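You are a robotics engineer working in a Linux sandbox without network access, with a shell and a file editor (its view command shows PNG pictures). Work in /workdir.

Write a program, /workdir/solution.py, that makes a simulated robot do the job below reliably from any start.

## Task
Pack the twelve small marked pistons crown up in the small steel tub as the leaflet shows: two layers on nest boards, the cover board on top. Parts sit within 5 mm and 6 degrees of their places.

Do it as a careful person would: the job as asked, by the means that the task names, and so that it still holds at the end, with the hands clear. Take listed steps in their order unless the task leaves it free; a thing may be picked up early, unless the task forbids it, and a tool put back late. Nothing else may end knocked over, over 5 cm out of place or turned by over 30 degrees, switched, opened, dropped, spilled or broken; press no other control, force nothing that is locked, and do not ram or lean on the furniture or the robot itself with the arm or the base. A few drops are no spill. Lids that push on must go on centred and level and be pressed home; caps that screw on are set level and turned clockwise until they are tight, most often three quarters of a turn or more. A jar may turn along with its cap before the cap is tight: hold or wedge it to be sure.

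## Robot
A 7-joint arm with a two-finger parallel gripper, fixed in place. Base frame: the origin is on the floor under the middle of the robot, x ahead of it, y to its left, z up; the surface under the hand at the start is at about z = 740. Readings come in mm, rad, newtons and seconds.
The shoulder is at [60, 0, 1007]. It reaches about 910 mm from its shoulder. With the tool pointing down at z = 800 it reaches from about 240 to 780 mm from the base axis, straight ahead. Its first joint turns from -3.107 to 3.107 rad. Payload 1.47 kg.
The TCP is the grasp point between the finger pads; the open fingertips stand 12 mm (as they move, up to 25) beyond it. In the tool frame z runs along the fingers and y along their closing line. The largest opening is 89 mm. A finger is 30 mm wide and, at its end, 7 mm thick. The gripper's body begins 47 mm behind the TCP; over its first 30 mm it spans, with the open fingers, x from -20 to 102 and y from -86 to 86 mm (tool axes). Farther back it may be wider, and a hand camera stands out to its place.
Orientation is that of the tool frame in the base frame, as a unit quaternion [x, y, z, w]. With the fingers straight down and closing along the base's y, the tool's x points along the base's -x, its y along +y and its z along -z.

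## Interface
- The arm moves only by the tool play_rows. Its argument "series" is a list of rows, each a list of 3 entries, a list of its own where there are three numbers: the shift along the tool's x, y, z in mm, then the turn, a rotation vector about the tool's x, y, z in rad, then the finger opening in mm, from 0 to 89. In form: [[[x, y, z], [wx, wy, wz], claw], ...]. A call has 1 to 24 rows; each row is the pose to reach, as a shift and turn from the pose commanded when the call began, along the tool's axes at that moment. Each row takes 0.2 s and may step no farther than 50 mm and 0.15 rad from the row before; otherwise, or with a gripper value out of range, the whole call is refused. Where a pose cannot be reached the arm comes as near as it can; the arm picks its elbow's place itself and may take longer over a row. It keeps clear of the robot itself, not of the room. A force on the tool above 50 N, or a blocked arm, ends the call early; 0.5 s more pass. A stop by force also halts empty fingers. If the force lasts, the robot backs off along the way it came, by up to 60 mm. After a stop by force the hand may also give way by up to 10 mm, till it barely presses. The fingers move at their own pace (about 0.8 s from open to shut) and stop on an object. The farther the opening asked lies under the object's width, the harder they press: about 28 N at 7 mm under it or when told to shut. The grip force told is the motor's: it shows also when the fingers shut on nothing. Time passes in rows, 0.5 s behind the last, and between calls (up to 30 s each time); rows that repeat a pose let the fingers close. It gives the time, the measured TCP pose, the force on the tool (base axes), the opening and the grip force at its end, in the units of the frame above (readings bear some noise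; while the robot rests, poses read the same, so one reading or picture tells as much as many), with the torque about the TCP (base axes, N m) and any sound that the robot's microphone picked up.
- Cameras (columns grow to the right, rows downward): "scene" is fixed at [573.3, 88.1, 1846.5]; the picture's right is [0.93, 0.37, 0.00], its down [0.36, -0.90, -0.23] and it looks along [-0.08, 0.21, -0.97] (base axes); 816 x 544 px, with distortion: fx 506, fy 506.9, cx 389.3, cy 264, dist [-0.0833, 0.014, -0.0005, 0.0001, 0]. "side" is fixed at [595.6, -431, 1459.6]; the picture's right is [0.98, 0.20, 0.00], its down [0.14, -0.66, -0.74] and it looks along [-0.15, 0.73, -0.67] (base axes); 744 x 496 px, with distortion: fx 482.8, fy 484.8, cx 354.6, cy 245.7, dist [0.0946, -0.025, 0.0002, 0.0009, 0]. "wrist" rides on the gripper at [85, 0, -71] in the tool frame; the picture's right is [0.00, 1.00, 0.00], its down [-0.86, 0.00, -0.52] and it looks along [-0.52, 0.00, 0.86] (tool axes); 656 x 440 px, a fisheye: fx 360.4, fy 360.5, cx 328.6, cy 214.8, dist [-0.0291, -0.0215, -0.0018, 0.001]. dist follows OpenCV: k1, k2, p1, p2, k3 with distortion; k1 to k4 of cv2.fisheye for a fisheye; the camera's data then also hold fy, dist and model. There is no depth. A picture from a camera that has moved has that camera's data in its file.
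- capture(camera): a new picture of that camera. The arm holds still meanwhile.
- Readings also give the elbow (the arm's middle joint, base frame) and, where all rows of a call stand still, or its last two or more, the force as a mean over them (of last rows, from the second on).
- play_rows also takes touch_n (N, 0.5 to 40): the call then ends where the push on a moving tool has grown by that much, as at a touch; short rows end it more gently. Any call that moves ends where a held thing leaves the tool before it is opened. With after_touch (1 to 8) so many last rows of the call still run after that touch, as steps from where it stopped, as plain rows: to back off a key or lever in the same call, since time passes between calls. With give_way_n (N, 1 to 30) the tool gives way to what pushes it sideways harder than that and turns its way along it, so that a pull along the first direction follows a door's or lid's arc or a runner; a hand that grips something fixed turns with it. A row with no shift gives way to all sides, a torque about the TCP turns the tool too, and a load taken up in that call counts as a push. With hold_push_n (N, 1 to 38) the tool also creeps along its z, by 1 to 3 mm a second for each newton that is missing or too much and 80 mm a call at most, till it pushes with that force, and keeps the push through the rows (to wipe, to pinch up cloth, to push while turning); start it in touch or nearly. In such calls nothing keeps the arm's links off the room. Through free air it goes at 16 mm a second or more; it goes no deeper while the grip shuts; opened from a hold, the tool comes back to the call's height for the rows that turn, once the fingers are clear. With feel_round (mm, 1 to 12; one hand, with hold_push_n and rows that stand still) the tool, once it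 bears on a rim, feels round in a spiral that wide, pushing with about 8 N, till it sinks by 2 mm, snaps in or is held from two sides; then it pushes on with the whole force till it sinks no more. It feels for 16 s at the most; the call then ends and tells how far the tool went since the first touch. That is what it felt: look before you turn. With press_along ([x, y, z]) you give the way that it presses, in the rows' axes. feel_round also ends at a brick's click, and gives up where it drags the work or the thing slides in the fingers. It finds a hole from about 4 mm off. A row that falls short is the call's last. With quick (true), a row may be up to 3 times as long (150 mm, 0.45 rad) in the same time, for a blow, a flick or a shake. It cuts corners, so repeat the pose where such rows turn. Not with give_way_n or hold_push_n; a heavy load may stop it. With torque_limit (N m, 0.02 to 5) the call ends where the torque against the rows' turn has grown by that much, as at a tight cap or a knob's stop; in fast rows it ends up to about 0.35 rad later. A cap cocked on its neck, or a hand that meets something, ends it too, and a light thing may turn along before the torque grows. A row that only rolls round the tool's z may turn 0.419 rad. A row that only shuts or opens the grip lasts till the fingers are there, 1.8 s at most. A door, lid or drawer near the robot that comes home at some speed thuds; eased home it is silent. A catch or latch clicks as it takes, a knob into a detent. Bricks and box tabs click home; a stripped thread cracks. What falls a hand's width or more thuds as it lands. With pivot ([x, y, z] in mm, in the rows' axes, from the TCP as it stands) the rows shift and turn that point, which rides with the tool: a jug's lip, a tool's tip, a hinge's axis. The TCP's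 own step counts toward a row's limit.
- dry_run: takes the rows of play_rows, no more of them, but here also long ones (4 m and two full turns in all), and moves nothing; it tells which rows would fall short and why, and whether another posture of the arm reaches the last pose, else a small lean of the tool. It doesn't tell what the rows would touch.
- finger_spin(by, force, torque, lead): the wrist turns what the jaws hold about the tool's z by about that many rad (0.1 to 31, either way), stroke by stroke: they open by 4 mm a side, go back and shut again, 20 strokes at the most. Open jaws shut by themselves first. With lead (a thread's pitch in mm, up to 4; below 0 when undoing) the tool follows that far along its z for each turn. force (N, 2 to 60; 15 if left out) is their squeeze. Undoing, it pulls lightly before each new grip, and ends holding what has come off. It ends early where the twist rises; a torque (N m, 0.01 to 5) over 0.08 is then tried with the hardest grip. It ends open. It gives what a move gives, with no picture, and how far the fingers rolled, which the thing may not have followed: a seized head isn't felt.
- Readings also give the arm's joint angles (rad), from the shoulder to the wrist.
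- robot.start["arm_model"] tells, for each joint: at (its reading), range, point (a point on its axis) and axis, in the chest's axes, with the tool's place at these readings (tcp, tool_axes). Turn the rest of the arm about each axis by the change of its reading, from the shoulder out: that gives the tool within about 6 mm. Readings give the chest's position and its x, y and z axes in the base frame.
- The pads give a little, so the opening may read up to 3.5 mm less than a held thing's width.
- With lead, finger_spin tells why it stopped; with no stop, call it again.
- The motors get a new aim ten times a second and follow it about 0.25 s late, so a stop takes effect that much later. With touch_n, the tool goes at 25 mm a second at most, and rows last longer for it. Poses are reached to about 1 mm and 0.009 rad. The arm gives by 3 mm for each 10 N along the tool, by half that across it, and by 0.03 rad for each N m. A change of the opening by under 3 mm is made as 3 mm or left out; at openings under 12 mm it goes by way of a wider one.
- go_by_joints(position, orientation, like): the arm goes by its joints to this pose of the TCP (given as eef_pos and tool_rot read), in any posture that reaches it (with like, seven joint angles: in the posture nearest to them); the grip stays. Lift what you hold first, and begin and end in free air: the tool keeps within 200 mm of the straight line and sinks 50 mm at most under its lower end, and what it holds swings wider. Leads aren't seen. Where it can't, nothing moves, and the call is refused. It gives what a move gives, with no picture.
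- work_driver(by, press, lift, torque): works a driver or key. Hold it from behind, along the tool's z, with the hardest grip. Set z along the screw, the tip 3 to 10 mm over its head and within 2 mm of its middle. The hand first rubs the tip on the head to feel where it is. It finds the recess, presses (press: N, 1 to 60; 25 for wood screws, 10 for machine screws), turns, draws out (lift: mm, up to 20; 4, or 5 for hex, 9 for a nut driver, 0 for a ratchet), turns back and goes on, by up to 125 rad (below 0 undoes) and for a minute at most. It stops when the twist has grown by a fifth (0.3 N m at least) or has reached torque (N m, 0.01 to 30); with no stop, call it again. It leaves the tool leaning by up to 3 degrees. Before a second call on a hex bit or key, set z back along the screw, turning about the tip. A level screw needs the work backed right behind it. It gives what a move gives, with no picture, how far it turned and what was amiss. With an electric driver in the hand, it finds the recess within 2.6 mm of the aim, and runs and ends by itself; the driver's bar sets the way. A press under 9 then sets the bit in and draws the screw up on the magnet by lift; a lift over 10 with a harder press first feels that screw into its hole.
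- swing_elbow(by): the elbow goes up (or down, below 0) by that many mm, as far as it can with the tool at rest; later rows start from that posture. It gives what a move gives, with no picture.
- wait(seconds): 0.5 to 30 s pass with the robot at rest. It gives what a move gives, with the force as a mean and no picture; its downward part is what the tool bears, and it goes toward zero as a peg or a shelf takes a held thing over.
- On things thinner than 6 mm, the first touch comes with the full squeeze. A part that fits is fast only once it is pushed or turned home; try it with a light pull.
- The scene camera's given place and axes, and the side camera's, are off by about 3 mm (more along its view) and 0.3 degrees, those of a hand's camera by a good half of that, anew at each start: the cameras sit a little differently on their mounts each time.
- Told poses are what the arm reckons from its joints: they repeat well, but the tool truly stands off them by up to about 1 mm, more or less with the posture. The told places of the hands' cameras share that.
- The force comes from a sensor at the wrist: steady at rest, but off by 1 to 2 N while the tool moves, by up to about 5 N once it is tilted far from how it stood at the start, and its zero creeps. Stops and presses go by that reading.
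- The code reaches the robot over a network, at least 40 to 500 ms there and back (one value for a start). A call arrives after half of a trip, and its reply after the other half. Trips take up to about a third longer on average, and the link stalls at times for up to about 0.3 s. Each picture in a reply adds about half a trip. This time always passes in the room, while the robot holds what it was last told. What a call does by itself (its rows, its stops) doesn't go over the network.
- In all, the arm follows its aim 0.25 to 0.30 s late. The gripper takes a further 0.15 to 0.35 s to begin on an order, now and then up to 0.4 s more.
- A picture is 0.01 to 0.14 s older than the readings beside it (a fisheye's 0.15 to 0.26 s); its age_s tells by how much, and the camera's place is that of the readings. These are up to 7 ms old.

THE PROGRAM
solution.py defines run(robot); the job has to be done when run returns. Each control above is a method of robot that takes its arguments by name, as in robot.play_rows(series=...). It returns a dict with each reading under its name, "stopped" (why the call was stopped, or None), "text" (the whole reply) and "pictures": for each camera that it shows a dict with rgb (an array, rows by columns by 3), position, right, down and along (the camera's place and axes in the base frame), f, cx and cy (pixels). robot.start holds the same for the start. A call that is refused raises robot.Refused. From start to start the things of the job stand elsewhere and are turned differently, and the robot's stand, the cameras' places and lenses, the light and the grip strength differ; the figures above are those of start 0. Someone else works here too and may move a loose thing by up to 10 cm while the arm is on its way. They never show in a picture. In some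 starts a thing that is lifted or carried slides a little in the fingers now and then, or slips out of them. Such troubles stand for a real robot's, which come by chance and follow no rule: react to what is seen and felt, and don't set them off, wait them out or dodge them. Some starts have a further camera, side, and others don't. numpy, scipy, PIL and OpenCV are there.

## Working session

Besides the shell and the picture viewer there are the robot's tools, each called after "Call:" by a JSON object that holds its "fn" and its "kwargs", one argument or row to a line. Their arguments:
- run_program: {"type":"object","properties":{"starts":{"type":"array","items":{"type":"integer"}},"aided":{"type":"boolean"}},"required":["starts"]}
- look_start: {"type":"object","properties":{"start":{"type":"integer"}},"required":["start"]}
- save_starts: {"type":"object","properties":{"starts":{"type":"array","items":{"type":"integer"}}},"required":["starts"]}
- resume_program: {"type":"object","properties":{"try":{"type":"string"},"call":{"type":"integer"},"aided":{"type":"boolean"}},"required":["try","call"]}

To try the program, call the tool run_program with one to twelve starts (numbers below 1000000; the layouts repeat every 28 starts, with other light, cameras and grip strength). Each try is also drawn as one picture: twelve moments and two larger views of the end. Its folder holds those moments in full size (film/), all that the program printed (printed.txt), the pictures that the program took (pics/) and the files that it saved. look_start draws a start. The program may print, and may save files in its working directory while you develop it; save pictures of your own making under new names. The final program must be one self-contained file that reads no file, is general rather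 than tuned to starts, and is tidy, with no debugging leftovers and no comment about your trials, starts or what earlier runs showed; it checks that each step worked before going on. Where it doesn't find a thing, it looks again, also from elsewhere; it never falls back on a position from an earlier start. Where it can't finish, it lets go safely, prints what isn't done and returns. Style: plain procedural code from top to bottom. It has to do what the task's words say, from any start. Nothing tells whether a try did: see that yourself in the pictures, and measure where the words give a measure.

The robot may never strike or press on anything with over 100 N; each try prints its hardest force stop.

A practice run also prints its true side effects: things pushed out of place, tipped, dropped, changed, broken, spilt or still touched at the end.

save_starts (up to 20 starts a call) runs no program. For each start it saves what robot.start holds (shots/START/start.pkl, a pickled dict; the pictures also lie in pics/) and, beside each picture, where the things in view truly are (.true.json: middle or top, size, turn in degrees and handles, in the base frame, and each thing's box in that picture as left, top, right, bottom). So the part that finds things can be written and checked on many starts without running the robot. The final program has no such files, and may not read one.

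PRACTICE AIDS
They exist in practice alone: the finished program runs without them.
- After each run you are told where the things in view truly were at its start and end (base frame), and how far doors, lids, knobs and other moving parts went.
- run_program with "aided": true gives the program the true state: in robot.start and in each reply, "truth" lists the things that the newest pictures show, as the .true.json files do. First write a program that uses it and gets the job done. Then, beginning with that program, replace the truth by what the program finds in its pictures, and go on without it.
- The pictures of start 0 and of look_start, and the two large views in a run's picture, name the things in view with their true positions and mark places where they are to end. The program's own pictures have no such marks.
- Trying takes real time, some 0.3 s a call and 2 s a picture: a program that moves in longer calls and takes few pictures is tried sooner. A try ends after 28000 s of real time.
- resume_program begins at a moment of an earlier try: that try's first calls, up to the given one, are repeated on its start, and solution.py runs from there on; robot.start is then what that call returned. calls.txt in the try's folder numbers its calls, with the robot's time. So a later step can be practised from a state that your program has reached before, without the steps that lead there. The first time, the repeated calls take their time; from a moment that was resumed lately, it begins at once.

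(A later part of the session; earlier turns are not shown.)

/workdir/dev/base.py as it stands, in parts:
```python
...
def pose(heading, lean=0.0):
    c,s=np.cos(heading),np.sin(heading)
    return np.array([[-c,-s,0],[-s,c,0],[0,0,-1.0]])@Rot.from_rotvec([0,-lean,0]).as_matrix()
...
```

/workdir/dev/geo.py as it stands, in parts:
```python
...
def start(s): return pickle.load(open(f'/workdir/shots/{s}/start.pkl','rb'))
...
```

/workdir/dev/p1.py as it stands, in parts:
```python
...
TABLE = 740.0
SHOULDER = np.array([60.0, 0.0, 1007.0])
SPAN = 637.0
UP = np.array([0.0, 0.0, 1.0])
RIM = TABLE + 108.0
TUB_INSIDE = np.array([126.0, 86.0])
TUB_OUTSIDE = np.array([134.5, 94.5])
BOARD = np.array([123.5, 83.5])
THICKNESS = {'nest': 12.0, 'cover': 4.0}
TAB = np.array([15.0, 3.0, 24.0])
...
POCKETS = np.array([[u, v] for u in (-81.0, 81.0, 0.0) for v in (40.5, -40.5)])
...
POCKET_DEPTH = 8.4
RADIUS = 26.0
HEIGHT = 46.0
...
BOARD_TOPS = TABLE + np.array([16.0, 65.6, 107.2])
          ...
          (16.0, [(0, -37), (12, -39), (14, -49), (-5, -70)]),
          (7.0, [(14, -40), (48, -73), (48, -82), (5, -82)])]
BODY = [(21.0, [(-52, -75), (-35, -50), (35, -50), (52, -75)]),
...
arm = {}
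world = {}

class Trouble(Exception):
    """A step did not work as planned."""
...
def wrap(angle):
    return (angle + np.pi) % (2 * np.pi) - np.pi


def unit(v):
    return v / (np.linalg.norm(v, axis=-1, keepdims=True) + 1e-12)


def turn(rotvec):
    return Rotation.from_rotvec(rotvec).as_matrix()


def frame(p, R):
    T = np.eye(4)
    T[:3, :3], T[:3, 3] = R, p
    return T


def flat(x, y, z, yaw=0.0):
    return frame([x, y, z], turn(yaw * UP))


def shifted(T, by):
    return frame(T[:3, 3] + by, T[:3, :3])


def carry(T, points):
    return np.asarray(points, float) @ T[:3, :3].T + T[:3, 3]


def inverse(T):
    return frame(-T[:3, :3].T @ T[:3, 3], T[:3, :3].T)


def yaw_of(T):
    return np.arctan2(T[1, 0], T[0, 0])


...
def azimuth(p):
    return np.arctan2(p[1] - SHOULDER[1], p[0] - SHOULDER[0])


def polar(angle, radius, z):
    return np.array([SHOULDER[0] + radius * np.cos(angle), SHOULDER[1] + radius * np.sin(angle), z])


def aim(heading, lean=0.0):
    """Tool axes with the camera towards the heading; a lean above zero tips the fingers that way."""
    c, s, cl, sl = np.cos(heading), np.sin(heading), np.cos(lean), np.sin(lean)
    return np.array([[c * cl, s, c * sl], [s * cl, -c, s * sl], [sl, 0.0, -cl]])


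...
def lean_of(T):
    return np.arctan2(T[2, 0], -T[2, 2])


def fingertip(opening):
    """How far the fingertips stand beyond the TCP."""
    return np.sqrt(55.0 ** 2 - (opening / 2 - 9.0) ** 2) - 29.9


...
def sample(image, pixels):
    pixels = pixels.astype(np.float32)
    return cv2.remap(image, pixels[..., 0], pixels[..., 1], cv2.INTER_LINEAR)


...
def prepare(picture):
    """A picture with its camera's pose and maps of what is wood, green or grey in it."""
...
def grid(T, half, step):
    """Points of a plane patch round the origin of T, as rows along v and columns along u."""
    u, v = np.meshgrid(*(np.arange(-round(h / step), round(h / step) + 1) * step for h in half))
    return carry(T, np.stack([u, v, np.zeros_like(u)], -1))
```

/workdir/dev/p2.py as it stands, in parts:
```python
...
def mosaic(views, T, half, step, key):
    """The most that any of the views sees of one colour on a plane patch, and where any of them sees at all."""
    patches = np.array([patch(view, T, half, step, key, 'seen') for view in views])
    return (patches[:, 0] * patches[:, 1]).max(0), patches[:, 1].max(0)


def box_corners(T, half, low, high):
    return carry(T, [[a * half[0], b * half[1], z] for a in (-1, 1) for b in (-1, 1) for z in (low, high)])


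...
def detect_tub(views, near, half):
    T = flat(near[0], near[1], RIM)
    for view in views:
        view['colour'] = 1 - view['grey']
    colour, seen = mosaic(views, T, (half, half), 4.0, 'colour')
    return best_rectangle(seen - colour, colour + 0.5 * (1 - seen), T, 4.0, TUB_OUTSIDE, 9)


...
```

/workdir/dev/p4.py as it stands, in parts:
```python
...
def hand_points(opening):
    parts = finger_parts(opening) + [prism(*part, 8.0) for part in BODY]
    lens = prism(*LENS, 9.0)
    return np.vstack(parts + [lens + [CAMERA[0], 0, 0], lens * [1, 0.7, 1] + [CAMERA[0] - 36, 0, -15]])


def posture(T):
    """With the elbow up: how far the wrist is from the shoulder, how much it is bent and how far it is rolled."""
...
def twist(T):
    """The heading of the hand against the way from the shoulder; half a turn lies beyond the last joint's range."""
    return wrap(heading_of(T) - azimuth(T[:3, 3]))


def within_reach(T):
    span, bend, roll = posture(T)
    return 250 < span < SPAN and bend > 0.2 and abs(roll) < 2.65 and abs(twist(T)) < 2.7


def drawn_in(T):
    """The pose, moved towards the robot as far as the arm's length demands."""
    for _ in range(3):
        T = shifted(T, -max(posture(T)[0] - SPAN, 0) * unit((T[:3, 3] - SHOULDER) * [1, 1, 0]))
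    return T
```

Call:
{"fn": "run_program", "kwargs": {
  "starts": [7,1,14]
}}

```text
start 7: the program ran to its end; ended at 69 s after 35 calls; force stops 0; side effects: none; picture: runs/010_start7/film.png
truly, at the start (base frame, mm): small steel tub middle [549.0, 395.0, 794.0], turned -60.0 degrees; nest board middle [315.0, 590.0, 758.0], turned -48.0 degrees; small marked piston middle [134.0, 519.0, 763.0], turned -56.0 degrees; small marked piston middle [191.0, 462.0, 763.0], turned 19.0 degrees; small marked piston middle [269.0, 400.0, 763.0], turned 42.0 degrees; small marked piston middle [70.0, 453.0, 763.0], turned 100.0 degrees; small marked piston middle [117.0, 386.0, 763.0], turned 140.0 degrees; small marked piston middle [195.0, 336.0, 763.0], turned -167.0 degrees; nest board middle [752.0, 162.0, 758.0], turned -56.0 degrees; small marked piston middle [535.0, 118.0, 763.0], turned 37.0 degrees; small marked piston middle [604.0, 48.0, 763.0], turned 82.0 degrees; small marked piston middle [660.0, -8.0, 763.0], turned 129.0 degrees; small marked piston middle [456.0, 45.0, 763.0], turned 176.0 degrees; small marked piston middle [522.0, -16.0, 763.0], turned -111.0 degrees; small marked piston middle [605.0, -78.0, 763.0], turned 71.0 degrees; cover board middle [359.0, 229.0, 754.0], turned 137.0 degrees
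truly, at the end (base frame, mm): small steel tub middle [549.0, 395.0, 794.0], turned -60.0 degrees; nest board middle [315.0, 590.0, 758.0], turned -48.0 degrees; small marked piston middle [134.0, 519.0, 763.0], turned -56.0 degrees; small marked piston middle [191.0, 462.0, 763.0], turned 19.0 degrees; small marked piston middle [269.0, 400.0, 763.0], turned 42.0 degrees; small marked piston middle [70.0, 453.0, 763.0], turned 100.0 degrees; small marked piston middle [117.0, 386.0, 763.0], turned 140.0 degrees; small marked piston middle [195.0, 336.0, 763.0], turned -167.0 degrees; nest board middle [752.0, 162.0, 758.0], turned -56.0 degrees; small marked piston middle [535.0, 118.0, 763.0], turned 37.0 degrees; small marked piston middle [604.0, 48.0, 763.0], turned 82.0 degrees; small marked piston middle [660.0, -8.0, 763.0], turned 129.0 degrees; small marked piston middle [456.0, 45.0, 763.0], turned 176.0 degrees; small marked piston middle [522.0, -16.0, 763.0], turned -111.0 degrees; small marked piston middle [605.0, -78.0, 763.0], turned 71.0 degrees; cover board middle [359.0, 229.0, 754.0], turned 137.0 degrees
s None [-0.6 -0.6  0.6] [ 7. -4. -3.] [ 0.86 -0.12  0.28  1.87  0.05  0.84 -0.03] [484.34   0.85  -0.  ]
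s None [0.8 0.1 0.1] [1. 3. 5.] [ 0.39 -0.11 -0.22  1.86 -0.03  0.85  0.02] [484.34   0.85  -0.  ]
s None [ 0.3  1.2 -1.1] [-6. -1. -4.] [ 0.6  -0.1   0.05  1.86 -0.    0.85  0.  ] [484.34   0.85  -0.  ]
c None [ 0.2  0.4 -0.3] [-0.  3. -1.] [ 0.46 -0.2   0.19  2.46  0.05  0.88  2.06] [336.91   0.89  -2.1 ]
c None [-0.1  0.1  0.1] [ 5. -2.  1.] [ 0.7  -0.21 -0.04  2.47 -0.01  0.88  0.01] [336.91   0.89  -0.  ]
c None [ 0.4 -0.1  0.2] [-2. -2. -4.] [ 0.94 -0.21 -0.28  2.46 -0.08  0.89 -2.04] [336.91   0.89   2.1 ]
mount [ 1.48  0.55 -4.21] [-0.07  0.11  0.04] 1.0
t None [-0.3  0.5 -0.5] [ 2. -0.  1.] [ 0.96  0.09 -0.27  2.11  0.06  0.4  -0.04] [ 4.2745e+02  4.1000e-01 -0.0000e+00]
tub [549.  393.3 848.3] 120.07158674189148 0.967032967032967
a None [-0.5 -0.4  0.2] [-4.  1.  1.] [ 0.8   0.39 -0.2   1.64  0.34  0.93 -0.91] [528.48   0.91   0.85]
 . None [-0.2  0.3  0. ] [ 3. -2.  2.] [ 0.8   0.38 -0.2   1.64  0.35  0.92 -0.92] [528.48   0.91   0.85]
 . None [-0.1  0.2  0.1] [ 3. -1. -0.] [ 0.8   0.38 -0.2   1.64  0.35  0.92 -0.92] [528.48   0.91   0.85]
 . None [ 1.2 -0.1  0. ] [-4.  1.  0.] [ 0.8   0.39 -0.2   1.63  0.34  0.93 -0.91] [528.48   0.91   0.85]
d None [-0.3 -0.2  0.8] [3. 1. 2.] [ 0.78  0.43 -0.18  1.71  0.38  0.81 -0.96] [514.63   0.79   0.88]
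 . None [-0.4 -0.  -0.3] [3. 1. 2.] [ 0.78  0.44 -0.18  1.71  0.38  0.81 -0.96] [514.63   0.79   0.88]
 . None [-0.4  0.2 -0.1] [-7.  3. -9.] [ 0.79  0.44 -0.18  1.7   0.37  0.82 -0.94] [514.63   0.79   0.88]
 e [ 0.5 -0.  -0.3]
 w [ 0.7 -0.1 -0.1]
a None [ 0.5 -0.1  0.1] [ 2. -6.  2.] [ 1.12  0.82 -0.73  1.01  0.34  1.56  2.08] [619.68   1.55  -2.31]
 . None [-0.5  0.7 -0.1] [-4.  7. -2.] [ 1.11  0.84 -0.72  0.97  0.34  1.59  2.09] [619.68   1.55  -2.31]
 . None [ 0.2 -0.6  0.2] [ 0. -5. -1.] [ 1.12  0.82 -0.73  1.01  0.34  1.56  2.08] [619.68   1.55  -2.31]
 . None [-0.1  0.3  0.2] [ 3.  3. -3.] [ 1.11  0.83 -0.72  1.    0.34  1.57  2.08] [619.68   1.55  -2.31]
d None [-0.2 -0.3  0.1] [ 2. -3.  8.] [ 1.15  0.84 -0.71  1.14  0.34  1.43  2.08] [605.06   1.41  -2.33]
 . None [ 0.5  0.4 -0.2] [-1. -4. -4.] [ 1.15  0.84 -0.71  1.14  0.34  1.43  2.08] [605.06   1.41  -2.33]
 . None [-0.  -0.5 -0.2] [-7.  7. -2.] [ 1.14  0.85 -0.71  1.12  0.35  1.45  2.08] [605.06   1.41  -2.33]
 e [-0.3  1.   0.6]
 w [-0.3  0.9  0.3]

start 1: the program ran to its end; ended at 69 s after 35 calls; force stops 0; side effects: none; picture: runs/010_start1/film.png
truly, at the start (base frame, mm): small steel tub middle [589.0, 397.0, 794.0], turned -43.0 degrees; nest board middle [409.0, 626.0, 758.0], turned -140.0 degrees; small marked piston middle [169.0, 555.0, 763.0], turned -49.0 degrees; small marked piston middle [226.0, 497.0, 763.0], turned 6.0 degrees; small marked piston middle [310.0, 444.0, 763.0], turned 31.0 degrees; small marked piston middle [101.0, 500.0, 763.0], turned 103.0 degrees; small marked piston middle [175.0, 423.0, 763.0], turned 137.0 degrees; small marked piston middle [227.0, 348.0, 763.0], turned -167.0 degrees; nest board middle [799.0, 217.0, 758.0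], turned 27.0 degrees; small marked piston middle [584.0, 155.0, 763.0], turned 43.0 degrees; small marked piston middle [671.0, 47.0, 763.0], turned 101.0 degrees; small marked piston middle [742.0, 1.0, 763.0], turned 146.0 degrees; small marked piston middle [512.0, 77.0, 763.0], turned 76.0 degrees; small marked piston middle [580.0, 18.0, 763.0], turned -136.0 degrees; small marked piston middle [637.0, -80.0, 763.0], turned 71.0 degrees; cover board middle [429.0, 247.0, 754.0], turned -45.0 degrees
truly, at the end (base frame, mm): small steel tub middle [589.0, 397.0, 794.0], turned -43.0 degrees; nest board middle [409.0, 626.0, 758.0], turned -140.0 degrees; small marked piston middle [169.0, 555.0, 763.0], turned -49.0 degrees; small marked piston middle [226.0, 497.0, 763.0], turned 6.0 degrees; small marked piston middle [310.0, 444.0, 763.0], turned 31.0 degrees; small marked piston middle [101.0, 500.0, 763.0], turned 103.0 degrees; small marked piston middle [175.0, 423.0, 763.0], turned 137.0 degrees; small marked piston middle [227.0, 348.0, 763.0], turned -167.0 degrees; nest board middle [799.0, 217.0, 758.0], turned 27.0 degrees; small marked piston middle [584.0, 155.0, 763.0], turned 43.0 degrees; small marked piston middle [671.0, 47.0, 763.0], turned 101.0 degrees; small marked piston middle [742.0, 1.0, 763.0], turned 146.0 degrees; small marked piston middle [512.0, 77.0, 763.0], turned 76.0 degrees; small marked piston middle [580.0, 18.0, 763.0], turned -136.0 degrees; small marked piston middle [637.0, -80.0, 763.0], turned 71.0 degrees; cover board middle [429.0, 247.0, 754.0], turned -45.0 degrees
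s None [-0.3  0.   0.6] [ 2. -2. -1.] [ 0.93 -0.11  0.23  1.86  0.04  0.85 -0.02] [484.34   0.85  -0.  ]
s None [ 0.9  0.5 -0.5] [ 2. -1.  0.] [ 0.41 -0.11 -0.22  1.86 -0.04  0.84  0.02] [484.34   0.85   0.  ]
s None [-0.4  0.1 -0.7] [1. 0. 2.] [ 0.62 -0.11  0.05  1.86  0.01  0.85 -0.01] [484.34   0.85   0.  ]
c None [ 0.1 -1.2  0.5] [-4.  1. -0.] [ 0.48  0.01  0.09  2.23 -0.    0.9   2.1 ] [396.68   0.9   -2.1 ]
c None [-0.3  0.2  0.5] [-4. -1. -2.] [ 0.46  0.01  0.12  2.23 -0.    0.9   0.01] [396.68   0.9    0.  ]
c None [-0.2 -0.   0.4] [ 2. -0. -0.] [ 0.44  0.01  0.14  2.24  0.    0.9  -2.1 ] [396.68   0.9    2.1 ]
mount [-2.53 -1.7   2.06] [ 0.01 -0.11 -0.03] 1.0
t None [ 0.2  0.2 -1.2] [-1. -1.  1.] [ 0.74  0.18 -0.11  1.99  0.04  0.43 -0.03] [ 4.568e+02  4.400e-01 -0.000e+00]
tub [588.9 396.6 848.9] 136.76234516076156 0.9130434782608695
a None [-0.5 -0.1  0.6] [3. 1. 2.] [ 0.52  0.5   0.07  1.46  0.22  0.98 -0.9 ] [561.61   0.99   0.92]
 . None [ 0.7 -0.5  0.4] [ 7.  2. -1.] [ 0.51  0.5   0.07  1.45  0.22  0.98 -0.9 ] [561.61   0.99   0.92]
 . None [-0.  -0.1 -0.4] [-3.  5. -2.] [ 0.52  0.51  0.07  1.45  0.21  0.99 -0.89] [561.61   0.99   0.92]
 . None [-0.2 -0.  -0.6] [-7. -4. -1.] [ 0.52  0.5   0.07  1.46  0.21  0.98 -0.89] [561.61   0.99   0.92]
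d None [-0.5  0.9  1.4] [ 4. -1.  2.] [ 0.51  0.54  0.08  1.53  0.22  0.86 -0.92] [548.47   0.88   0.95]
 . None [ 0.5 -1.  -1.2] [ 1. -0. -1.] [ 0.51  0.55  0.08  1.54  0.23  0.86 -0.93] [548.47   0.88   0.95]
 . None [-0.5  0.2  0.1] [ 1. -0. -1.] [ 0.51  0.55  0.08  1.54  0.22  0.86 -0.92] [548.47   0.88   0.95]
 e [ 0.1  0.4 -0.2]
 w [0.2 0.4 0.3]
a None [ 0.4 -0.2 -0.5] [ 5. -2. -5.] [ 0.91  0.9  -0.51  0.79  0.22  1.62  2.09] [637.     1.62  -2.22]
 . None [ 0.3  0.  -0.2] [-4.  1. -3.] [ 0.9   0.91 -0.51  0.76  0.22  1.64  2.09] [637.     1.62  -2.22]
 . None [-0.8  0.5  0. ] [-4.  2.  7.] [ 0.91  0.9  -0.51  0.78  0.22  1.63  2.08] [637.     1.62  -2.22]
 . None [-0.   0.   0.4] [ 3. -0. -3.] [ 0.91  0.9  -0.51  0.79  0.22  1.62  2.09] [637.     1.62  -2.22]
d None [ 0.1 -0.4  0.3] [ 3. -0. -3.] [ 0.95  0.88 -0.5   0.97  0.22  1.46  2.09] [622.88   1.46  -2.25]
 . None [ 0.2  0.8 -0.7] [ 3. -0. -3.] [ 0.95  0.88 -0.5   0.97  0.22  1.46  2.09] [622.88   1.46  -2.25]
 . None [ 0.1 -0.5  0.4] [-4.  2.  7.] [ 0.95  0.89 -0.5   0.96  0.21  1.47  2.08] [622.88   1.46  -2.25]
 e [ 0.2 -0.1 -0.1]
 w [ 0.2 -0.1 -0.1]

start 14: the program ran to its end; ended at 62 s after 35 calls; force stops 0; side effects: none; picture: runs/010_start14/film.png
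truly, at the start (base frame, mm): small steel tub middle [637.0, 407.0, 794.0], turned -46.0 degrees; nest board middle [443.0, 658.0, 758.0], turned -11.0 degrees; small marked piston middle [257.0, 562.0, 763.0], turned -42.0 degrees; small marked piston middle [318.0, 502.0, 763.0], turned -34.0 degrees; small marked piston middle [389.0, 433.0, 763.0], turned 78.0 degrees; small marked piston middle [194.0, 488.0, 763.0], turned 93.0 degrees; small marked piston middle [221.0, 402.0, 763.0], turned 139.0 degrees; small marked piston middle [308.0, 367.0, 763.0], turned -160.0 degrees; nest board middle [847.0, 264.0, 758.0], turned 43.0 degrees; small marked piston middle [686.0, 180.0, 763.0], turned 37.0 degrees; small marked piston middle [738.0, 80.0, 763.0], turned 102.0 degrees; small marked piston middle [854.0, 64.0, 763.0], turned 124.0 degrees; small marked piston middle [610.0, 96.0, 763.0], turned 57.0 degrees; small marked piston middle [650.0, -8.0, 763.0], turned -133.0 degrees; small marked piston middle [779.0, -5.0, 763.0], turned 109.0 degrees; cover board middle [460.0, 248.0, 754.0], turned -46.0 degrees
truly, at the end (base frame, mm): small steel tub middle [637.0, 407.0, 794.0], turned -46.0 degrees; nest board middle [443.0, 658.0, 758.0], turned -11.0 degrees; small marked piston middle [257.0, 562.0, 763.0], turned -42.0 degrees; small marked piston middle [318.0, 502.0, 763.0], turned -34.0 degrees; small marked piston middle [389.0, 433.0, 763.0], turned 78.0 degrees; small marked piston middle [194.0, 488.0, 763.0], turned 93.0 degrees; small marked piston middle [221.0, 402.0, 763.0], turned 139.0 degrees; small marked piston middle [308.0, 367.0, 763.0], turned -160.0 degrees; nest board middle [847.0, 264.0, 758.0], turned 43.0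 degrees; small marked piston middle [686.0, 180.0, 763.0], turned 37.0 degrees; small marked piston middle [738.0, 80.0, 763.0], turned 102.0 degrees; small marked piston middle [854.0, 64.0, 763.0], turned 124.0 degrees; small marked piston middle [610.0, 96.0, 763.0], turned 57.0 degrees; small marked piston middle [650.0, -8.0, 763.0], turned -133.0 degrees; small marked piston middle [779.0, -5.0, 763.0], turned 109.0 degrees; cover board middle [460.0, 248.0, 754.0], turned -46.0 degrees
s None [-0.5  0.8  0.3] [ 2. -4. -1.] [ 0.87 -0.11  0.3   1.86  0.05  0.84 -0.03] [484.34   0.85  -0.  ]
s None [ 0.6 -0.6 -1.9] [-2.  2. -1.] [ 0.4  -0.11 -0.2   1.86 -0.03  0.85  0.02] [484.34   0.85   0.  ]
s None [-0.6  1.   1.6] [-2. -3. -5.] [ 0.61 -0.11  0.07  1.86  0.    0.85  0.  ] [484.34   0.85   0.  ]
c None [-0.4  0.  -1.5] [6. 6. 6.] [0.49 0.09 0.08 2.14 0.   0.91 2.09] [420.17   0.92  -2.1 ]
c None [0.2 0.4 0.3] [-2.  1. -3.] [ 0.39  0.09  0.18  2.14 -0.02  0.92  0.02] [420.17   0.92   0.  ]
c None [-0.1 -0.1  0.6] [ 6. -1.  1.] [ 0.3   0.09  0.27  2.14 -0.02  0.91 -2.08] [420.17   0.92   2.1 ]
mount [-0.06  1.46  0.08] [-0.03  0.08  0.06] 1.0
t None [-0.8  0.2 -0.7] [-3. -0.  7.] [ 0.68  0.33 -0.07  1.79  0.04  0.49 -0.04] [ 5.0003e+02  4.9000e-01 -0.0000e+00]
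tub [635.7 406.6 848.5] 133.80125430350742 0.9120879120879121
a None [ 0.5 -0.8  0. ] [-5. -1. -2.] [ 0.46  0.71  0.16  1.13  0.12  1.1  -0.86] [606.25   1.12   0.92]
 . None [ 0.2  0.8 -0.2] [-3.  0. -4.] [ 0.46  0.71  0.16  1.13  0.12  1.1  -0.86] [606.25   1.12   0.92]
 . None [-0.2 -0.4 -0.4] [ 5. -3. -4.] [ 0.45  0.7   0.16  1.15  0.13  1.09 -0.86] [606.25   1.12   0.92]
 . None [ 0.1 -0.3 -0.2] [-3.  8.  5.] [ 0.45  0.72  0.16  1.12  0.13  1.12 -0.87] [606.25   1.12   0.92]
d None [0.2 0.5 0.7] [ 5. -4. -1.] [ 0.45  0.73  0.17  1.24  0.13  0.97 -0.88] [594.02   1.     0.95]
 . None [ 0.1 -0.7  0.5] [-4.  0. -2.] [ 0.45  0.73  0.17  1.24  0.13  0.98 -0.88] [594.02   1.     0.95]
 . None [-0.6  0.7 -1.4] [ 5. -5.  7.] [ 0.45  0.73  0.17  1.24  0.13  0.97 -0.89] [594.02   1.     0.95]
 e [ 0.5 -0.2  0.9]
 w [ 0.4 -0.3  1.1]
a None [-0.1  0.2 -0.2] [ 5. -8.  2.] [ 0.89  0.88 -0.48  0.82  0.19  1.59  2.06] [637.01   1.62  -2.2 ]
 . None [-0.1  0.3 -0.3] [-1.  3.  3.] [ 0.88  0.9  -0.48  0.77  0.19  1.62  2.06] [637.01   1.62  -2.2 ]
 . None [ 0.1 -0.   0.1] [ 0.  4. -7.] [ 0.87  0.91 -0.48  0.76  0.19  1.63  2.07] [637.01   1.62  -2.2 ]
 . None [-0.1 -0.  -0.1] [-1.  3.  3.] [ 0.88  0.9  -0.48  0.77  0.19  1.62  2.06] [637.01   1.62  -2.2 ]
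d None [ 0.9 -0.4  0.7] [ 2. -3.  2.] [ 0.92  0.88 -0.48  0.97  0.19  1.45  2.06] [622.92   1.46  -2.22]
 . None [-0.2 -0.  -0.8] [ 3. -4.  2.] [ 0.92  0.87 -0.48  0.99  0.19  1.44  2.07] [622.92   1.46  -2.22]
 . None [-0.5  0.4  0.4] [-3.  6. -7.] [ 0.91  0.89 -0.47  0.94  0.19  1.48  2.07] [622.92   1.46  -2.22]
 e [0.1 0.2 0.6]
 w [ 0.1 -0.3  0.4]
```

```bash
cd /workdir; cat >> dev/p4.py <<'EOF'


def blocks(skip=None):
    """All that stands on the table, as rows of x, y, yaw, half length, half width, rounding and top."""
    rows = [[0, 0, 0, 3000, 3000, 0, TABLE]]

    def add(T, half, rounding, top):
        rows.append([T[0, 3], T[1, 3], yaw_of(T), *half, rounding, top])

    middle, wall = (TUB_OUTSIDE + TUB_INSIDE) / 2, (TUB_OUTSIDE - TUB_INSIDE) / 2
    for side in (1, -1):
        add(world['tub'] @ flat(side * middle[0], 0, 0), (wall[0], TUB_OUTSIDE[1]), 0, RIM)
        add(world['tub'] @ flat(0, side * middle[1], 0), (TUB_OUTSIDE[0], wall[1]), 0, RIM)
    for thing in world['boards'] + world['stack'][-1:] + world['pistons'] + list(world['packed'].values()):
        T = thing['pose']
        if thing is skip:
            continue
        if thing['kind'] in THICKNESS:
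            add(T, BOARD, 0, box_corners(T, BOARD, 0, 0)[:, 2].max())
            add(T, TAB[:2], 0, T[2, 3] + TAB[2])
        elif thing['kind'] == 'lying':
            add(flat(*T[:3, 3], np.arctan2(T[1, 2], T[0, 2])), (HEIGHT / 2, RADIUS), 0, T[2, 3] + RADIUS)
        else:
            add(T, (0, 0), RADIUS, T[2, 3] + HEIGHT / 2)
    return np.array(rows)


def map_value(key, points):
    cells = (points[:, :2] - SHOULDER[:2] + MAP_HALF) / MAP_STEP
    return sample(world[key], cells.clip(0, 2 * MAP_HALF / MAP_STEP)[None])[0]


def clearance(points, obstacles):
    """The least gap between the points and the obstacles. Off the table there is only room higher up."""
    gap = (25 + 0.4 * (points[:, 2] - TABLE) - map_value('beyond', points)).min()
    points = points[points[:, 2] < obstacles[:, 6].max() + 20]
    if len(points) == 0:
        return gap
    x, y, yaw, half_u, half_v, rounding, top = obstacles.T
    dx, dy = points[:, :1] - x, points[:, 1:2] - y
    u = np.abs(dx * np.cos(yaw) + dy * np.sin(yaw)) - half_u
    v = np.abs(dy * np.cos(yaw) - dx * np.sin(yaw)) - half_v
    beside = np.hypot(u.clip(0), v.clip(0)) + np.minimum(np.maximum(u, v), 0) - rounding
    return min(gap, np.maximum(beside, points[:, 2:] - top).min())


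def best_tool(places, grip, opening, obstacles, least=2.5):
    """Of the places for a thing held with this grip, the best for the hand, as a cost and the tool's pose."""
    hand, best = hand_points(opening), (np.inf, None)
    for place in places:
        T = place @ inverse(grip)
        if within_reach(T) and within_reach(shifted(T, 55 * UP)):
            gap = clearance(carry(T, hand), obstacles)
            cost = 6.0 / min(gap, 15.0) + 0.1 * abs(twist(T)) if gap > least else np.inf
            if cost < best[0]:
                best = (cost, T)
    return best


def any_yaw(T, step=15):
    return [flat(*T[:3, 3], yaw) for yaw in yaw_of(T) + np.radians(np.arange(0, 360, step))]


def grip_of(lean, middle):
    """The pose in the tool's frame of a level thing whose origin lies at this x and z between the pads."""
    return frame([middle[0], 0.0, middle[1]], aim(0.0, lean).T)


def piston_grips():
    """Ways to hold a standing piston by its upper end, the best first, each with a cost."""
    grips = []
    for lean in np.radians([0, 8, 16, 24, 32, 40, -8, -16]):
        for depth in (20.0, 15.0, 10.0):
            for shift in (0.0, 6.0, -6.0):
                middle = (shift - (HEIGHT - depth) / 2 * np.sin(lean),
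                          fingertip(2 * RADIUS) + (HEIGHT / 2 - depth) * np.cos(lean))
                if abs(shift) + depth * abs(np.sin(lean)) / 2 < 11:
                    grips.append((1.2 * abs(lean) + 0.012 * (20 - depth) ** 2 + 0.07 * abs(shift), grip_of(lean, middle)))
    return sorted(grips, key=lambda grip: grip[0])


def middle_grip(lean):
    """The grip with the pads over a piston's middle, which holds it standing or lying."""
    return grip_of(lean, (0.0, fingertip(2 * RADIUS) - 9.0))


def board_grips():
    """Ways to hold a board by the faces or the ends of its tab, each with a cost and the width between the pads."""
    grips = []
    for lean in np.radians([0, 8, 16, 24, 32, 40, -8, -16]):
        depth = (fingertip(6.0) * np.cos(lean) + 15 * abs(np.sin(lean)) - 10.0) / np.cos(lean)
        for quarter in range(4):
            grip = grip_of(lean, (0.0, depth)) @ flat(0, 0, -13.0, quarter * np.pi / 2)
            grips.append((1.5 * abs(lean) + 1.5 * (quarter % 2), grip, 2 * TAB[1 - quarter % 2]))
    return grips


def board_place(kind):
    return shifted(world['tub'], (BOARD_TOPS[len(world['stack'])] - RIM) * UP)


def piston_place(pocket):
    return world['stack'][-1]['pose'] @ flat(*POCKETS[pocket], HEIGHT / 2 - POCKET_DEPTH)


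def plan_board(board):
    """The best grip with which the hand can both take the board and lay it in the tub, and its width."""
    place = board_place(board['kind'])
    places = [place] if board['kind'] == 'cover' else [place, place @ flat(0, 0, 0, np.pi)]
    obstacles, options = blocks(board), []
    for cost, grip, width in board_grips():
        cost += best_tool([board['pose']], grip, width + 20, obstacles)[0]
        more, tool = best_tool(places, grip, width + 10, obstacles)
        options.append((cost + more, grip, width, tool))
    return min(options, key=lambda option: option[0])


def in_tub(T):
    return (np.abs(carry(inverse(world['tub']), T[:3, 3])[:2]) < TUB_INSIDE).all()


def pick_opening(piston):
    return 2 * RADIUS + (7 if in_tub(piston['pose']) else 17)


def pick_tool(piston, grip):
    return best_tool(any_yaw(piston['pose']), grip, pick_opening(piston), blocks(piston))


def plan_piston(pockets):
    """A pocket, an upright piston and a grip that suits both; pistons astray in the tub and far ones go first."""
    pistons = [p for p in world['pistons'] if p['kind'] == 'up']
    pistons.sort(key=lambda p: -np.linalg.norm(p['pose'][:2, 3] - SHOULDER[:2]) - 1000 * in_tub(p['pose']))
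    for pocket in pockets if pistons else []:
        places, obstacles = any_yaw(piston_place(pocket)), blocks()
        options = []
        for cost, grip in piston_grips():
            if not options or cost < options[0][0] + 0.5:
                more, tool = best_tool(places, grip, RELEASE, obstacles)
                options = sorted(options + [(cost + more, grip, tool)], key=lambda option: option[0])
        for cost, grip, tool in options:
            for piston in pistons if tool is not None else []:
                if pick_tool(piston, grip)[0] < 1.6:
                    return pocket, piston, grip, tool
    return None


def turning_spot(piston):
    """The nearest free place, with a heading, where the hand has room to turn a piston over."""
    obstacles, hand = blocks(piston), hand_points(2 * RADIUS + 14)
    spots = np.array([polar(world['ahead'] + a, r, TABLE + HEIGHT / 2)
                      for a in np.arange(-1.1, 1.1, 0.06) for r in range(400, 661, 30)])
    spots = spots[map_value('within', spots) > 75]
    for spot in sorted(spots, key=lambda s: np.linalg.norm(s - piston['pose'][:3, 3])):
        if clearance(spot[None] + 10 * UP, obstacles[1:]) < 30 or clearance(spot[None] - 22 * UP, obstacles[1:]) < 60:
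            continue
        for heading in np.radians([90, -90, 65, -65, 115, -115]):
            place = flat(*spot, azimuth(spot) + heading)
            tools = [place @ inverse(middle_grip(lean)) for lean in (TURN_FROM, TURN_FROM + np.pi / 2)]
            if all(within_reach(T) and within_reach(shifted(T, 55 * UP))
                   and clearance(carry(T, hand), obstacles[1:]) > 14 for T in tools):
                return place
    raise Trouble('there is no free place to turn a piston over')
EOF
python3 - <<'EOF'
s=open('/workdir/dev/p1.py').read()
s=s.replace("UP = np","RELEASE = 57.0\nTURN_FROM = np.radians(-35.0)\nMAP_HALF = 1000.0\nMAP_STEP = 8.0\nUP = np",1)
s=s.replace("world = {}","world = {'stack': [], 'packed': {}, 'pistons': [], 'boards': []}")
open('/workdir/dev/p1.py','w').write(s)
EOF
cat > dev/t5.py <<'EOF'
exec(open('dev/h.py').read())
world['beyond']=np.zeros((251,251),np.float32)
for s in range(28):
    v=prepare(geo.start(s)['pictures']['scene'])
    T=flat(60,0,TABLE)
    g,seen=mosaic([v],T,(800,800),8.0,'green'); pts=grid(T,(800,800),8.0)[...,:2]-SHOULDER[:2]; r=np.linalg.norm(pts,axis=-1)
    d=(unit(pts)*(g*(r>350)*(r<800))[...,None]).sum((0,1)); az=np.arctan2(d[1],d[0])
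    tub,sc=detect_tub([v],polar(az,640,0),260); world['tub']=tub
    out=[]; t=time.time()
    for layer in (0,1):
        world['stack']=[{'kind':'nest','pose':shifted(tub,(BOARD_TOPS[layer]-RIM)*UP)}]
        for k in range(6):
            world['packed']={j:{'kind':'up','pose':piston_place(j)} for j in range(6) if j!=k}
            best=(np.inf,None,None); ob=blocks(); pl=any_yaw(piston_place(k))
            for c,g in piston_grips():
                if c+0.4>best[0]: break
                m,tool=best_tool(pl,g,RELEASE,ob)
                if c+m<best[0]: best=(c+m,g,tool)
            if best[1] is None: out.append('XXXX'); continue
            tool=best[2]; gap=clearance(carry(tool,hand_points(RELEASE)),ob)
            lean=lean_of(tool); depth=23-(best[1][2,3]-fingertip(52))/np.cos(lean)
            out.append(f"{np.degrees(lean):.0f}/{depth:.0f}/{gap:.0f}")
    print(s,f"r{np.linalg.norm(tub[:2,3]-SHOULDER[:2]):.0f} y{np.degrees(wrap(2*(yaw_of(tub)-azimuth(tub[:3,3])))/2):.0f} {sc:.2f}",' '.join(out),f"{time.time()-t:.1f}s")
EOF
python3 dev/t5.py
```

```text
0 r660 y84 0.74 24/20/8 32/20/8 24/20/8 32/20/8 0/20/12 0/20/12 0/20/9 8/20/9 0/20/9 8/20/9 0/20/12 8/20/13 5.0s
1 r668 y-81 0.64 24/20/5 32/20/8 24/20/5 32/20/8 0/20/13 8/20/13 0/20/9 8/20/9 0/20/9 8/20/9 0/20/13 8/20/13 5.9s
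2 r624 y25 0.74 -16/15/3 32/20/8 32/20/8 32/20/8 0/20/12 0/20/12 0/20/9 0/20/9 0/20/9 8/20/9 0/20/12 0/20/12 6.0s
3 r617 y-88 0.65 32/20/8 32/20/8 32/20/8 32/20/8 0/20/13 0/20/12 0/20/9 0/20/9 0/20/9 0/20/9 0/20/13 0/20/12 6.9s
4 r606 y-88 0.45 32/20/8 32/20/8 32/20/8 32/20/8 0/20/13 0/20/13 0/20/9 0/20/9 0/20/9 0/20/9 0/20/13 0/20/13 7.2s
5 r664 y81 0.64 24/20/8 32/20/8 24/20/8 32/20/8 0/20/12 0/20/12 0/20/9 8/20/9 0/20/9 8/20/9 0/20/12 8/20/13 5.9s
6 r701 y89 0.67 XXXX 32/20/8 XXXX 32/20/8 0/20/13 8/20/13 0/20/9 16/20/8 0/20/9 16/20/8 0/20/13 16/20/13 7.6s
7 r620 y80 0.64 32/20/8 32/20/8 32/20/8 32/20/8 0/20/12 0/20/12 0/20/9 0/20/9 0/20/9 0/20/9 0/20/12 0/20/12 7.6s
8 r673 y24 0.68 -16/15/3 32/20/8 32/20/8 32/20/8 0/20/12 0/20/12 0/20/9 0/20/9 24/20/8 16/20/8 0/20/12 0/20/12 7.4s
9 r687 y-84 0.60 -16/20/3 32/20/8 -16/15/3 32/20/8 0/20/13 8/20/13 0/20/9 16/20/8 0/20/9 8/20/9 0/20/13 8/20/13 7.7s
10 r674 y-89 0.53 -16/15/3 32/20/8 -16/15/3 32/20/8 0/20/13 8/20/13 0/20/9 8/20/9 0/20/9 8/20/9 0/20/13 8/20/13 8.0s
11 r712 y-83 0.72 XXXX 32/20/8 XXXX 32/20/8 0/20/13 16/20/13 0/20/9 24/20/8 0/20/9 16/20/8 0/20/13 16/20/13 7.5s
12 r625 y-68 0.68 32/20/8 32/20/8 -16/15/3 32/20/8 0/20/13 0/20/13 0/20/9 0/20/9 0/20/9 0/20/9 0/20/13 0/20/13 7.6s
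13 r691 y-75 0.62 XXXX 32/20/8 -16/15/3 32/20/8 0/20/13 8/20/13 0/20/9 16/20/8 0/20/9 8/20/9 0/20/13 8/20/13 5.9s
14 r700 y-80 0.69 XXXX 32/20/8 XXXX 32/20/8 0/20/13 8/20/13 0/20/9 16/20/8 0/20/9 16/20/8 0/20/13 16/20/13 5.4s
15 r655 y-44 0.55 32/20/8 24/20/8 -16/15/3 32/20/8 0/20/12 0/20/13 0/20/9 16/20/8 0/20/9 0/20/9 0/20/12 0/20/13 7.2s
16 r722 y-73 0.60 XXXX 32/20/8 XXXX 32/20/8 0/20/12 16/20/13 8/20/7 24/20/8 0/20/9 24/20/8 0/20/12 16/20/13 7.2s
17 r612 y-76 0.92 32/20/8 32/20/8 -16/15/3 32/20/8 0/20/12 0/20/12 0/20/9 0/20/9 0/20/9 0/20/9 0/20/12 0/20/12 6.5s
18 r670 y83 0.85 -16/15/3 32/20/8 -16/15/3 32/20/8 0/20/12 8/20/13 0/20/9 8/20/9 0/20/9 8/20/9 0/20/12 8/20/13 8.3s
19 r596 y-89 0.66 32/20/8 32/20/8 32/20/8 32/20/8 0/20/12 0/20/12 0/20/9 0/20/9 0/20/9 0/20/9 0/20/12 0/20/12 7.0s
20 r567 y-82 0.64 32/20/8 32/20/8 32/20/8 32/20/8 0/20/13 0/20/13 0/20/9 0/20/9 0/20/9 0/20/9 0/20/13 0/20/13 6.8s
21 r631 y-90 0.71 32/20/8 32/20/8 32/20/8 32/20/8 0/20/13 0/20/13 0/20/9 0/20/9 0/20/9 0/20/9 0/20/13 0/20/13 5.9s
22 r694 y-87 0.63 XXXX 32/20/8 XXXX 32/20/8 0/20/12 8/20/13 0/20/9 16/20/8 0/20/9 16/20/8 0/20/12 8/20/13 6.8s
23 r684 y-75 0.87 -16/20/3 32/20/8 -16/15/3 32/20/8 0/20/13 8/20/13 0/20/9 16/20/8 0/20/9 8/20/9 0/20/13 8/20/13 6.6s
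24 r688 y-76 0.55 XXXX 32/20/8 -16/15/3 32/20/8 0/20/12 8/20/13 0/20/9 16/20/8 0/20/9 8/20/9 0/20/12 8/20/13 4.6s
25 r708 y-79 0.69 XXXX 32/20/8 XXXX 32/20/8 0/20/13 16/20/13 0/20/9 24/20/8 0/20/9 16/20/8 0/20/13 16/20/13 6.0s
26 r706 y-80 0.49 XXXX 32/20/8 XXXX 32/20/8 0/20/12 16/20/13 0/20/9 24/20/8 0/20/9 16/20/8 0/20/12 16/20/13 5.2s
27 r670 y5 0.70 32/20/8 32/20/8 32/20/8 32/20/8 0/20/12 0/20/12 0/20/9 0/20/9 24/20/8 16/20/8 0/20/12 0/20/12 4.9s
```

```bash
cd /workdir; python3 - <<'EOF'
s=open('dev/p4.py').read()
a=s.index('def drawn_in'); b=s.index('def blocks')
s=s[:a]+'''def eased(T):
    """The pose, leaned outwards as far as the arm's length demands."""
    axis = unit(np.cross(T[:3, 3] - SHOULDER, UP))
    for _ in range(4):
        T = frame(T[:3, 3], turn(axis * max(posture(T)[0] - SPAN, 0) / 230) @ T[:3, :3])
    return T


'''+s[b:]
s=s.replace("within_reach(T) and within_reach(shifted(T, 55 * UP)):\n            gap","within_reach(shifted(T, 10 * UP)):\n            gap")
s=s.replace("""all(within_reach(T) and within_reach(shifted(T, 55 * UP))
                   and clearance""","""all(within_reach(shifted(T, 40 * UP)) and clearance""")
s=s.replace("""    for lean in np.radians([0, 8, 16, 24, 32, 40, -8, -16]):
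        for depth in (20.0, 15.0, 10.0):
            for shift in (0.0, 6.0, -6.0):""","""    for lean in np.radians([0, 5, 10, 16, 24, 32, 40, -5, -10, -16]):
        for depth in (20.0, 16.0, 12.0):
            for shift in (0.0, 7.0, -7.0):""")
s=s.replace("(1.2 * abs(lean) + 0.012 * (20 - depth) ** 2 + 0.07 * abs(shift)","(2 * abs(lean) + 0.015 * (20 - depth) ** 2 + 0.05 * abs(shift)")
s=s.replace("any_yaw(piston_place(pocket)), blocks()","any_yaw(shifted(piston_place(pocket), DROP * UP)), blocks()")
open('dev/p4.py','w').write(s)
s=open('dev/p1.py').read()
s=s.replace("SPAN = 637.0","SPAN = 641.0\nDROP = 3.0").replace("(7.0, [(14, -40), (48, -73), (48, -82), (5, -82)])","(5.5, [(14, -40), (47, -73), (47, -82), (5, -82)])")
open('dev/p1.py','w').write(s)
s=open('dev/t5.py').read()
s=s.replace("pl=any_yaw(piston_place(k))","pl=any_yaw(shifted(piston_place(k),DROP*UP))").replace("for layer in (0,1)","for layer in (0,)").replace("{gap:.0f}\")","{gap:.1f}/{best[1][0,3]+(46-depth)/2*np.sin(lean):.0f}\")")
open('dev/t5.py','w').write(s)
EOF
python3 dev/t5.py
```

```text
0 r660 y84 0.74 24/20/6.7/0 24/20/6.7/0 24/20/6.7/0 24/20/6.7/0 0/20/12.5/0 0/20/12.5/0 4.3s
1 r668 y-81 0.64 24/20/6.7/0 24/20/6.7/0 24/20/6.7/0 24/20/6.7/0 0/20/12.5/0 0/20/12.5/0 4.1s
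2 r624 y25 0.74 -16/20/5.2/-7 24/20/6.7/0 24/20/6.7/0 24/20/6.7/0 0/20/12.5/0 0/20/12.5/0 4.4s
3 r617 y-88 0.65 24/20/6.7/0 24/20/6.7/0 24/20/6.7/0 24/20/6.7/0 0/20/12.5/0 0/20/12.5/0 5.2s
4 r606 y-88 0.45 24/20/6.7/0 24/20/6.7/0 24/20/6.7/0 24/20/6.7/0 0/20/12.5/0 0/20/12.5/0 5.1s
5 r664 y81 0.64 24/20/6.7/0 24/20/6.7/0 24/20/6.7/0 24/20/6.7/0 0/20/12.5/0 0/20/12.5/0 4.5s
6 r701 y89 0.67 -16/16/3.1/0 24/20/6.7/0 -10/12/4.2/-7 24/20/6.7/0 0/20/12.5/0 10/20/12.5/0 4.1s
7 r620 y80 0.64 24/20/6.7/0 24/20/6.7/0 24/20/6.7/0 24/20/6.7/0 0/20/12.5/0 0/20/12.5/0 5.0s
8 r673 y24 0.68 -16/20/5.2/-7 24/20/6.7/0 24/20/6.7/0 24/20/6.7/0 0/20/12.5/0 0/20/12.5/0 3.9s
9 r687 y-84 0.60 -16/20/5.2/-7 24/20/6.7/0 -16/20/5.2/-7 24/20/6.7/0 0/20/12.5/0 5/20/12.5/0 4.2s
10 r674 y-89 0.53 24/20/6.7/0 24/20/6.7/0 24/20/6.7/0 24/20/6.7/0 0/20/12.5/0 0/20/12.5/0 4.1s
11 r712 y-83 0.72 XXXX 24/20/6.7/0 -10/12/4.2/-7 24/20/6.7/0 0/20/12.5/0 10/20/12.5/0 4.2s
12 r625 y-68 0.68 24/20/6.7/0 24/20/6.7/0 -16/20/5.2/-7 24/20/6.7/0 0/20/12.5/0 0/20/12.5/0 5.0s
13 r691 y-75 0.62 -16/20/5.2/-7 24/20/6.7/0 -16/20/5.2/-7 24/20/6.7/0 0/20/12.5/0 5/20/12.5/0 4.2s
14 r700 y-80 0.69 -10/12/4.2/-7 24/20/6.7/0 -16/20/5.2/-7 24/20/6.7/0 0/20/12.5/0 10/20/12.5/0 4.0s
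15 r655 y-44 0.55 24/20/6.7/0 24/20/6.7/0 -16/20/5.2/-7 24/20/6.7/0 0/20/12.5/0 0/20/12.5/0 4.2s
16 r722 y-73 0.60 XXXX 24/20/6.7/0 -10/12/4.2/-7 24/20/6.7/0 0/20/12.5/0 16/20/12.5/0 4.0s
17 r612 y-76 0.92 24/20/6.7/0 24/20/6.7/0 -16/20/5.2/-7 24/20/6.7/0 0/20/12.5/0 0/20/12.5/0 5.1s
18 r670 y83 0.85 24/20/6.7/0 24/20/6.7/0 24/20/6.7/0 24/20/6.7/0 0/20/12.5/0 0/20/12.5/0 4.5s
19 r596 y-89 0.66 24/20/6.7/0 24/20/6.7/0 24/20/6.7/0 24/20/6.7/0 0/20/12.5/0 0/20/12.5/0 5.1s
20 r567 y-82 0.64 24/20/6.7/0 24/20/6.7/0 24/20/6.7/0 24/20/6.7/0 0/20/12.5/0 0/20/12.5/0 4.9s
21 r631 y-90 0.71 24/20/6.7/0 24/20/6.7/0 24/20/6.7/0 24/20/6.7/0 0/20/12.5/0 0/20/12.5/0 4.6s
22 r694 y-87 0.63 -16/20/5.2/-7 24/20/6.7/0 -16/20/5.2/-7 24/20/6.7/0 0/20/12.5/0 5/20/12.5/0 4.3s
23 r684 y-75 0.87 -16/20/5.2/-7 24/20/6.7/0 -16/20/5.2/-7 24/20/6.7/0 0/20/12.5/0 5/20/12.5/0 4.7s
24 r688 y-76 0.55 -16/20/5.2/-7 24/20/6.7/0 -16/20/5.2/-7 24/20/6.7/0 0/20/12.5/0 5/20/12.5/0 4.0s
25 r708 y-79 0.69 -10/16/2.6/-7 24/20/6.7/0 -10/12/4.2/-7 24/20/6.7/0 0/20/12.5/0 10/20/12.5/0 4.3s
26 r706 y-80 0.49 -10/12/4.2/-7 24/20/6.7/0 -16/16/3.1/0 24/20/6.7/0 0/20/12.5/0 10/20/12.5/0 4.2s
27 r670 y5 0.70 24/20/6.7/0 24/20/6.7/0 24/20/6.7/0 24/20/6.7/0 0/20/12.5/0 0/20/12.5/0 3.8s
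```

```bash
cd /workdir; cat > dev/t6.py <<'EOF'
exec(open('dev/h.py').read())
world['beyond']=np.zeros((251,251),np.float32)
tub=flat(*polar(0.5,722,RIM),0.5+np.radians(-73)); world['tub']=tub
world['stack']=[{'kind':'nest','pose':shifted(tub,(BOARD_TOPS[0]-RIM)*UP)}]
k=min(range(4),key=lambda j:-np.linalg.norm(piston_place(j)[:2,3]-SHOULDER[:2]) if np.linalg.norm(piston_place(j)[:2,3]-SHOULDER[:2])<730 else 0)
print(k,[round(np.linalg.norm(piston_place(j)[:2,3]-SHOULDER[:2])) for j in range(6)])
ob=blocks(); hand=hand_points(RELEASE)
for c,g in piston_grips():
    best=None
    for pl in any_yaw(shifted(piston_place(k),DROP*UP)):
        T=pl@inverse(g); gap=clearance(carry(T,hand),ob)
        if gap>1.5:
            lean=lean_of(T); depth=23-(g[2,3]-fingertip(52))/np.cos(lean); po=posture(shifted(T,10*UP))
            if po[0]<655: print(f"lean {np.degrees(lean):.0f} d {depth:.0f} sh {g[0,3]+(46-depth)/2*np.sin(lean):.0f} tw {np.degrees(twist(T)):.0f} gap {gap:.1f}",np.round(po,2))
EOF
python3 dev/t6.py
```

```text
3 [742, 663, 787, 713, 761, 683]
lean 5 d 12 sh 7 tw -111 gap 2.2 [650.38   1.47  -1.98]
lean -5 d 12 sh -7 tw 69 gap 2.2 [650.38   1.47   1.16]
```

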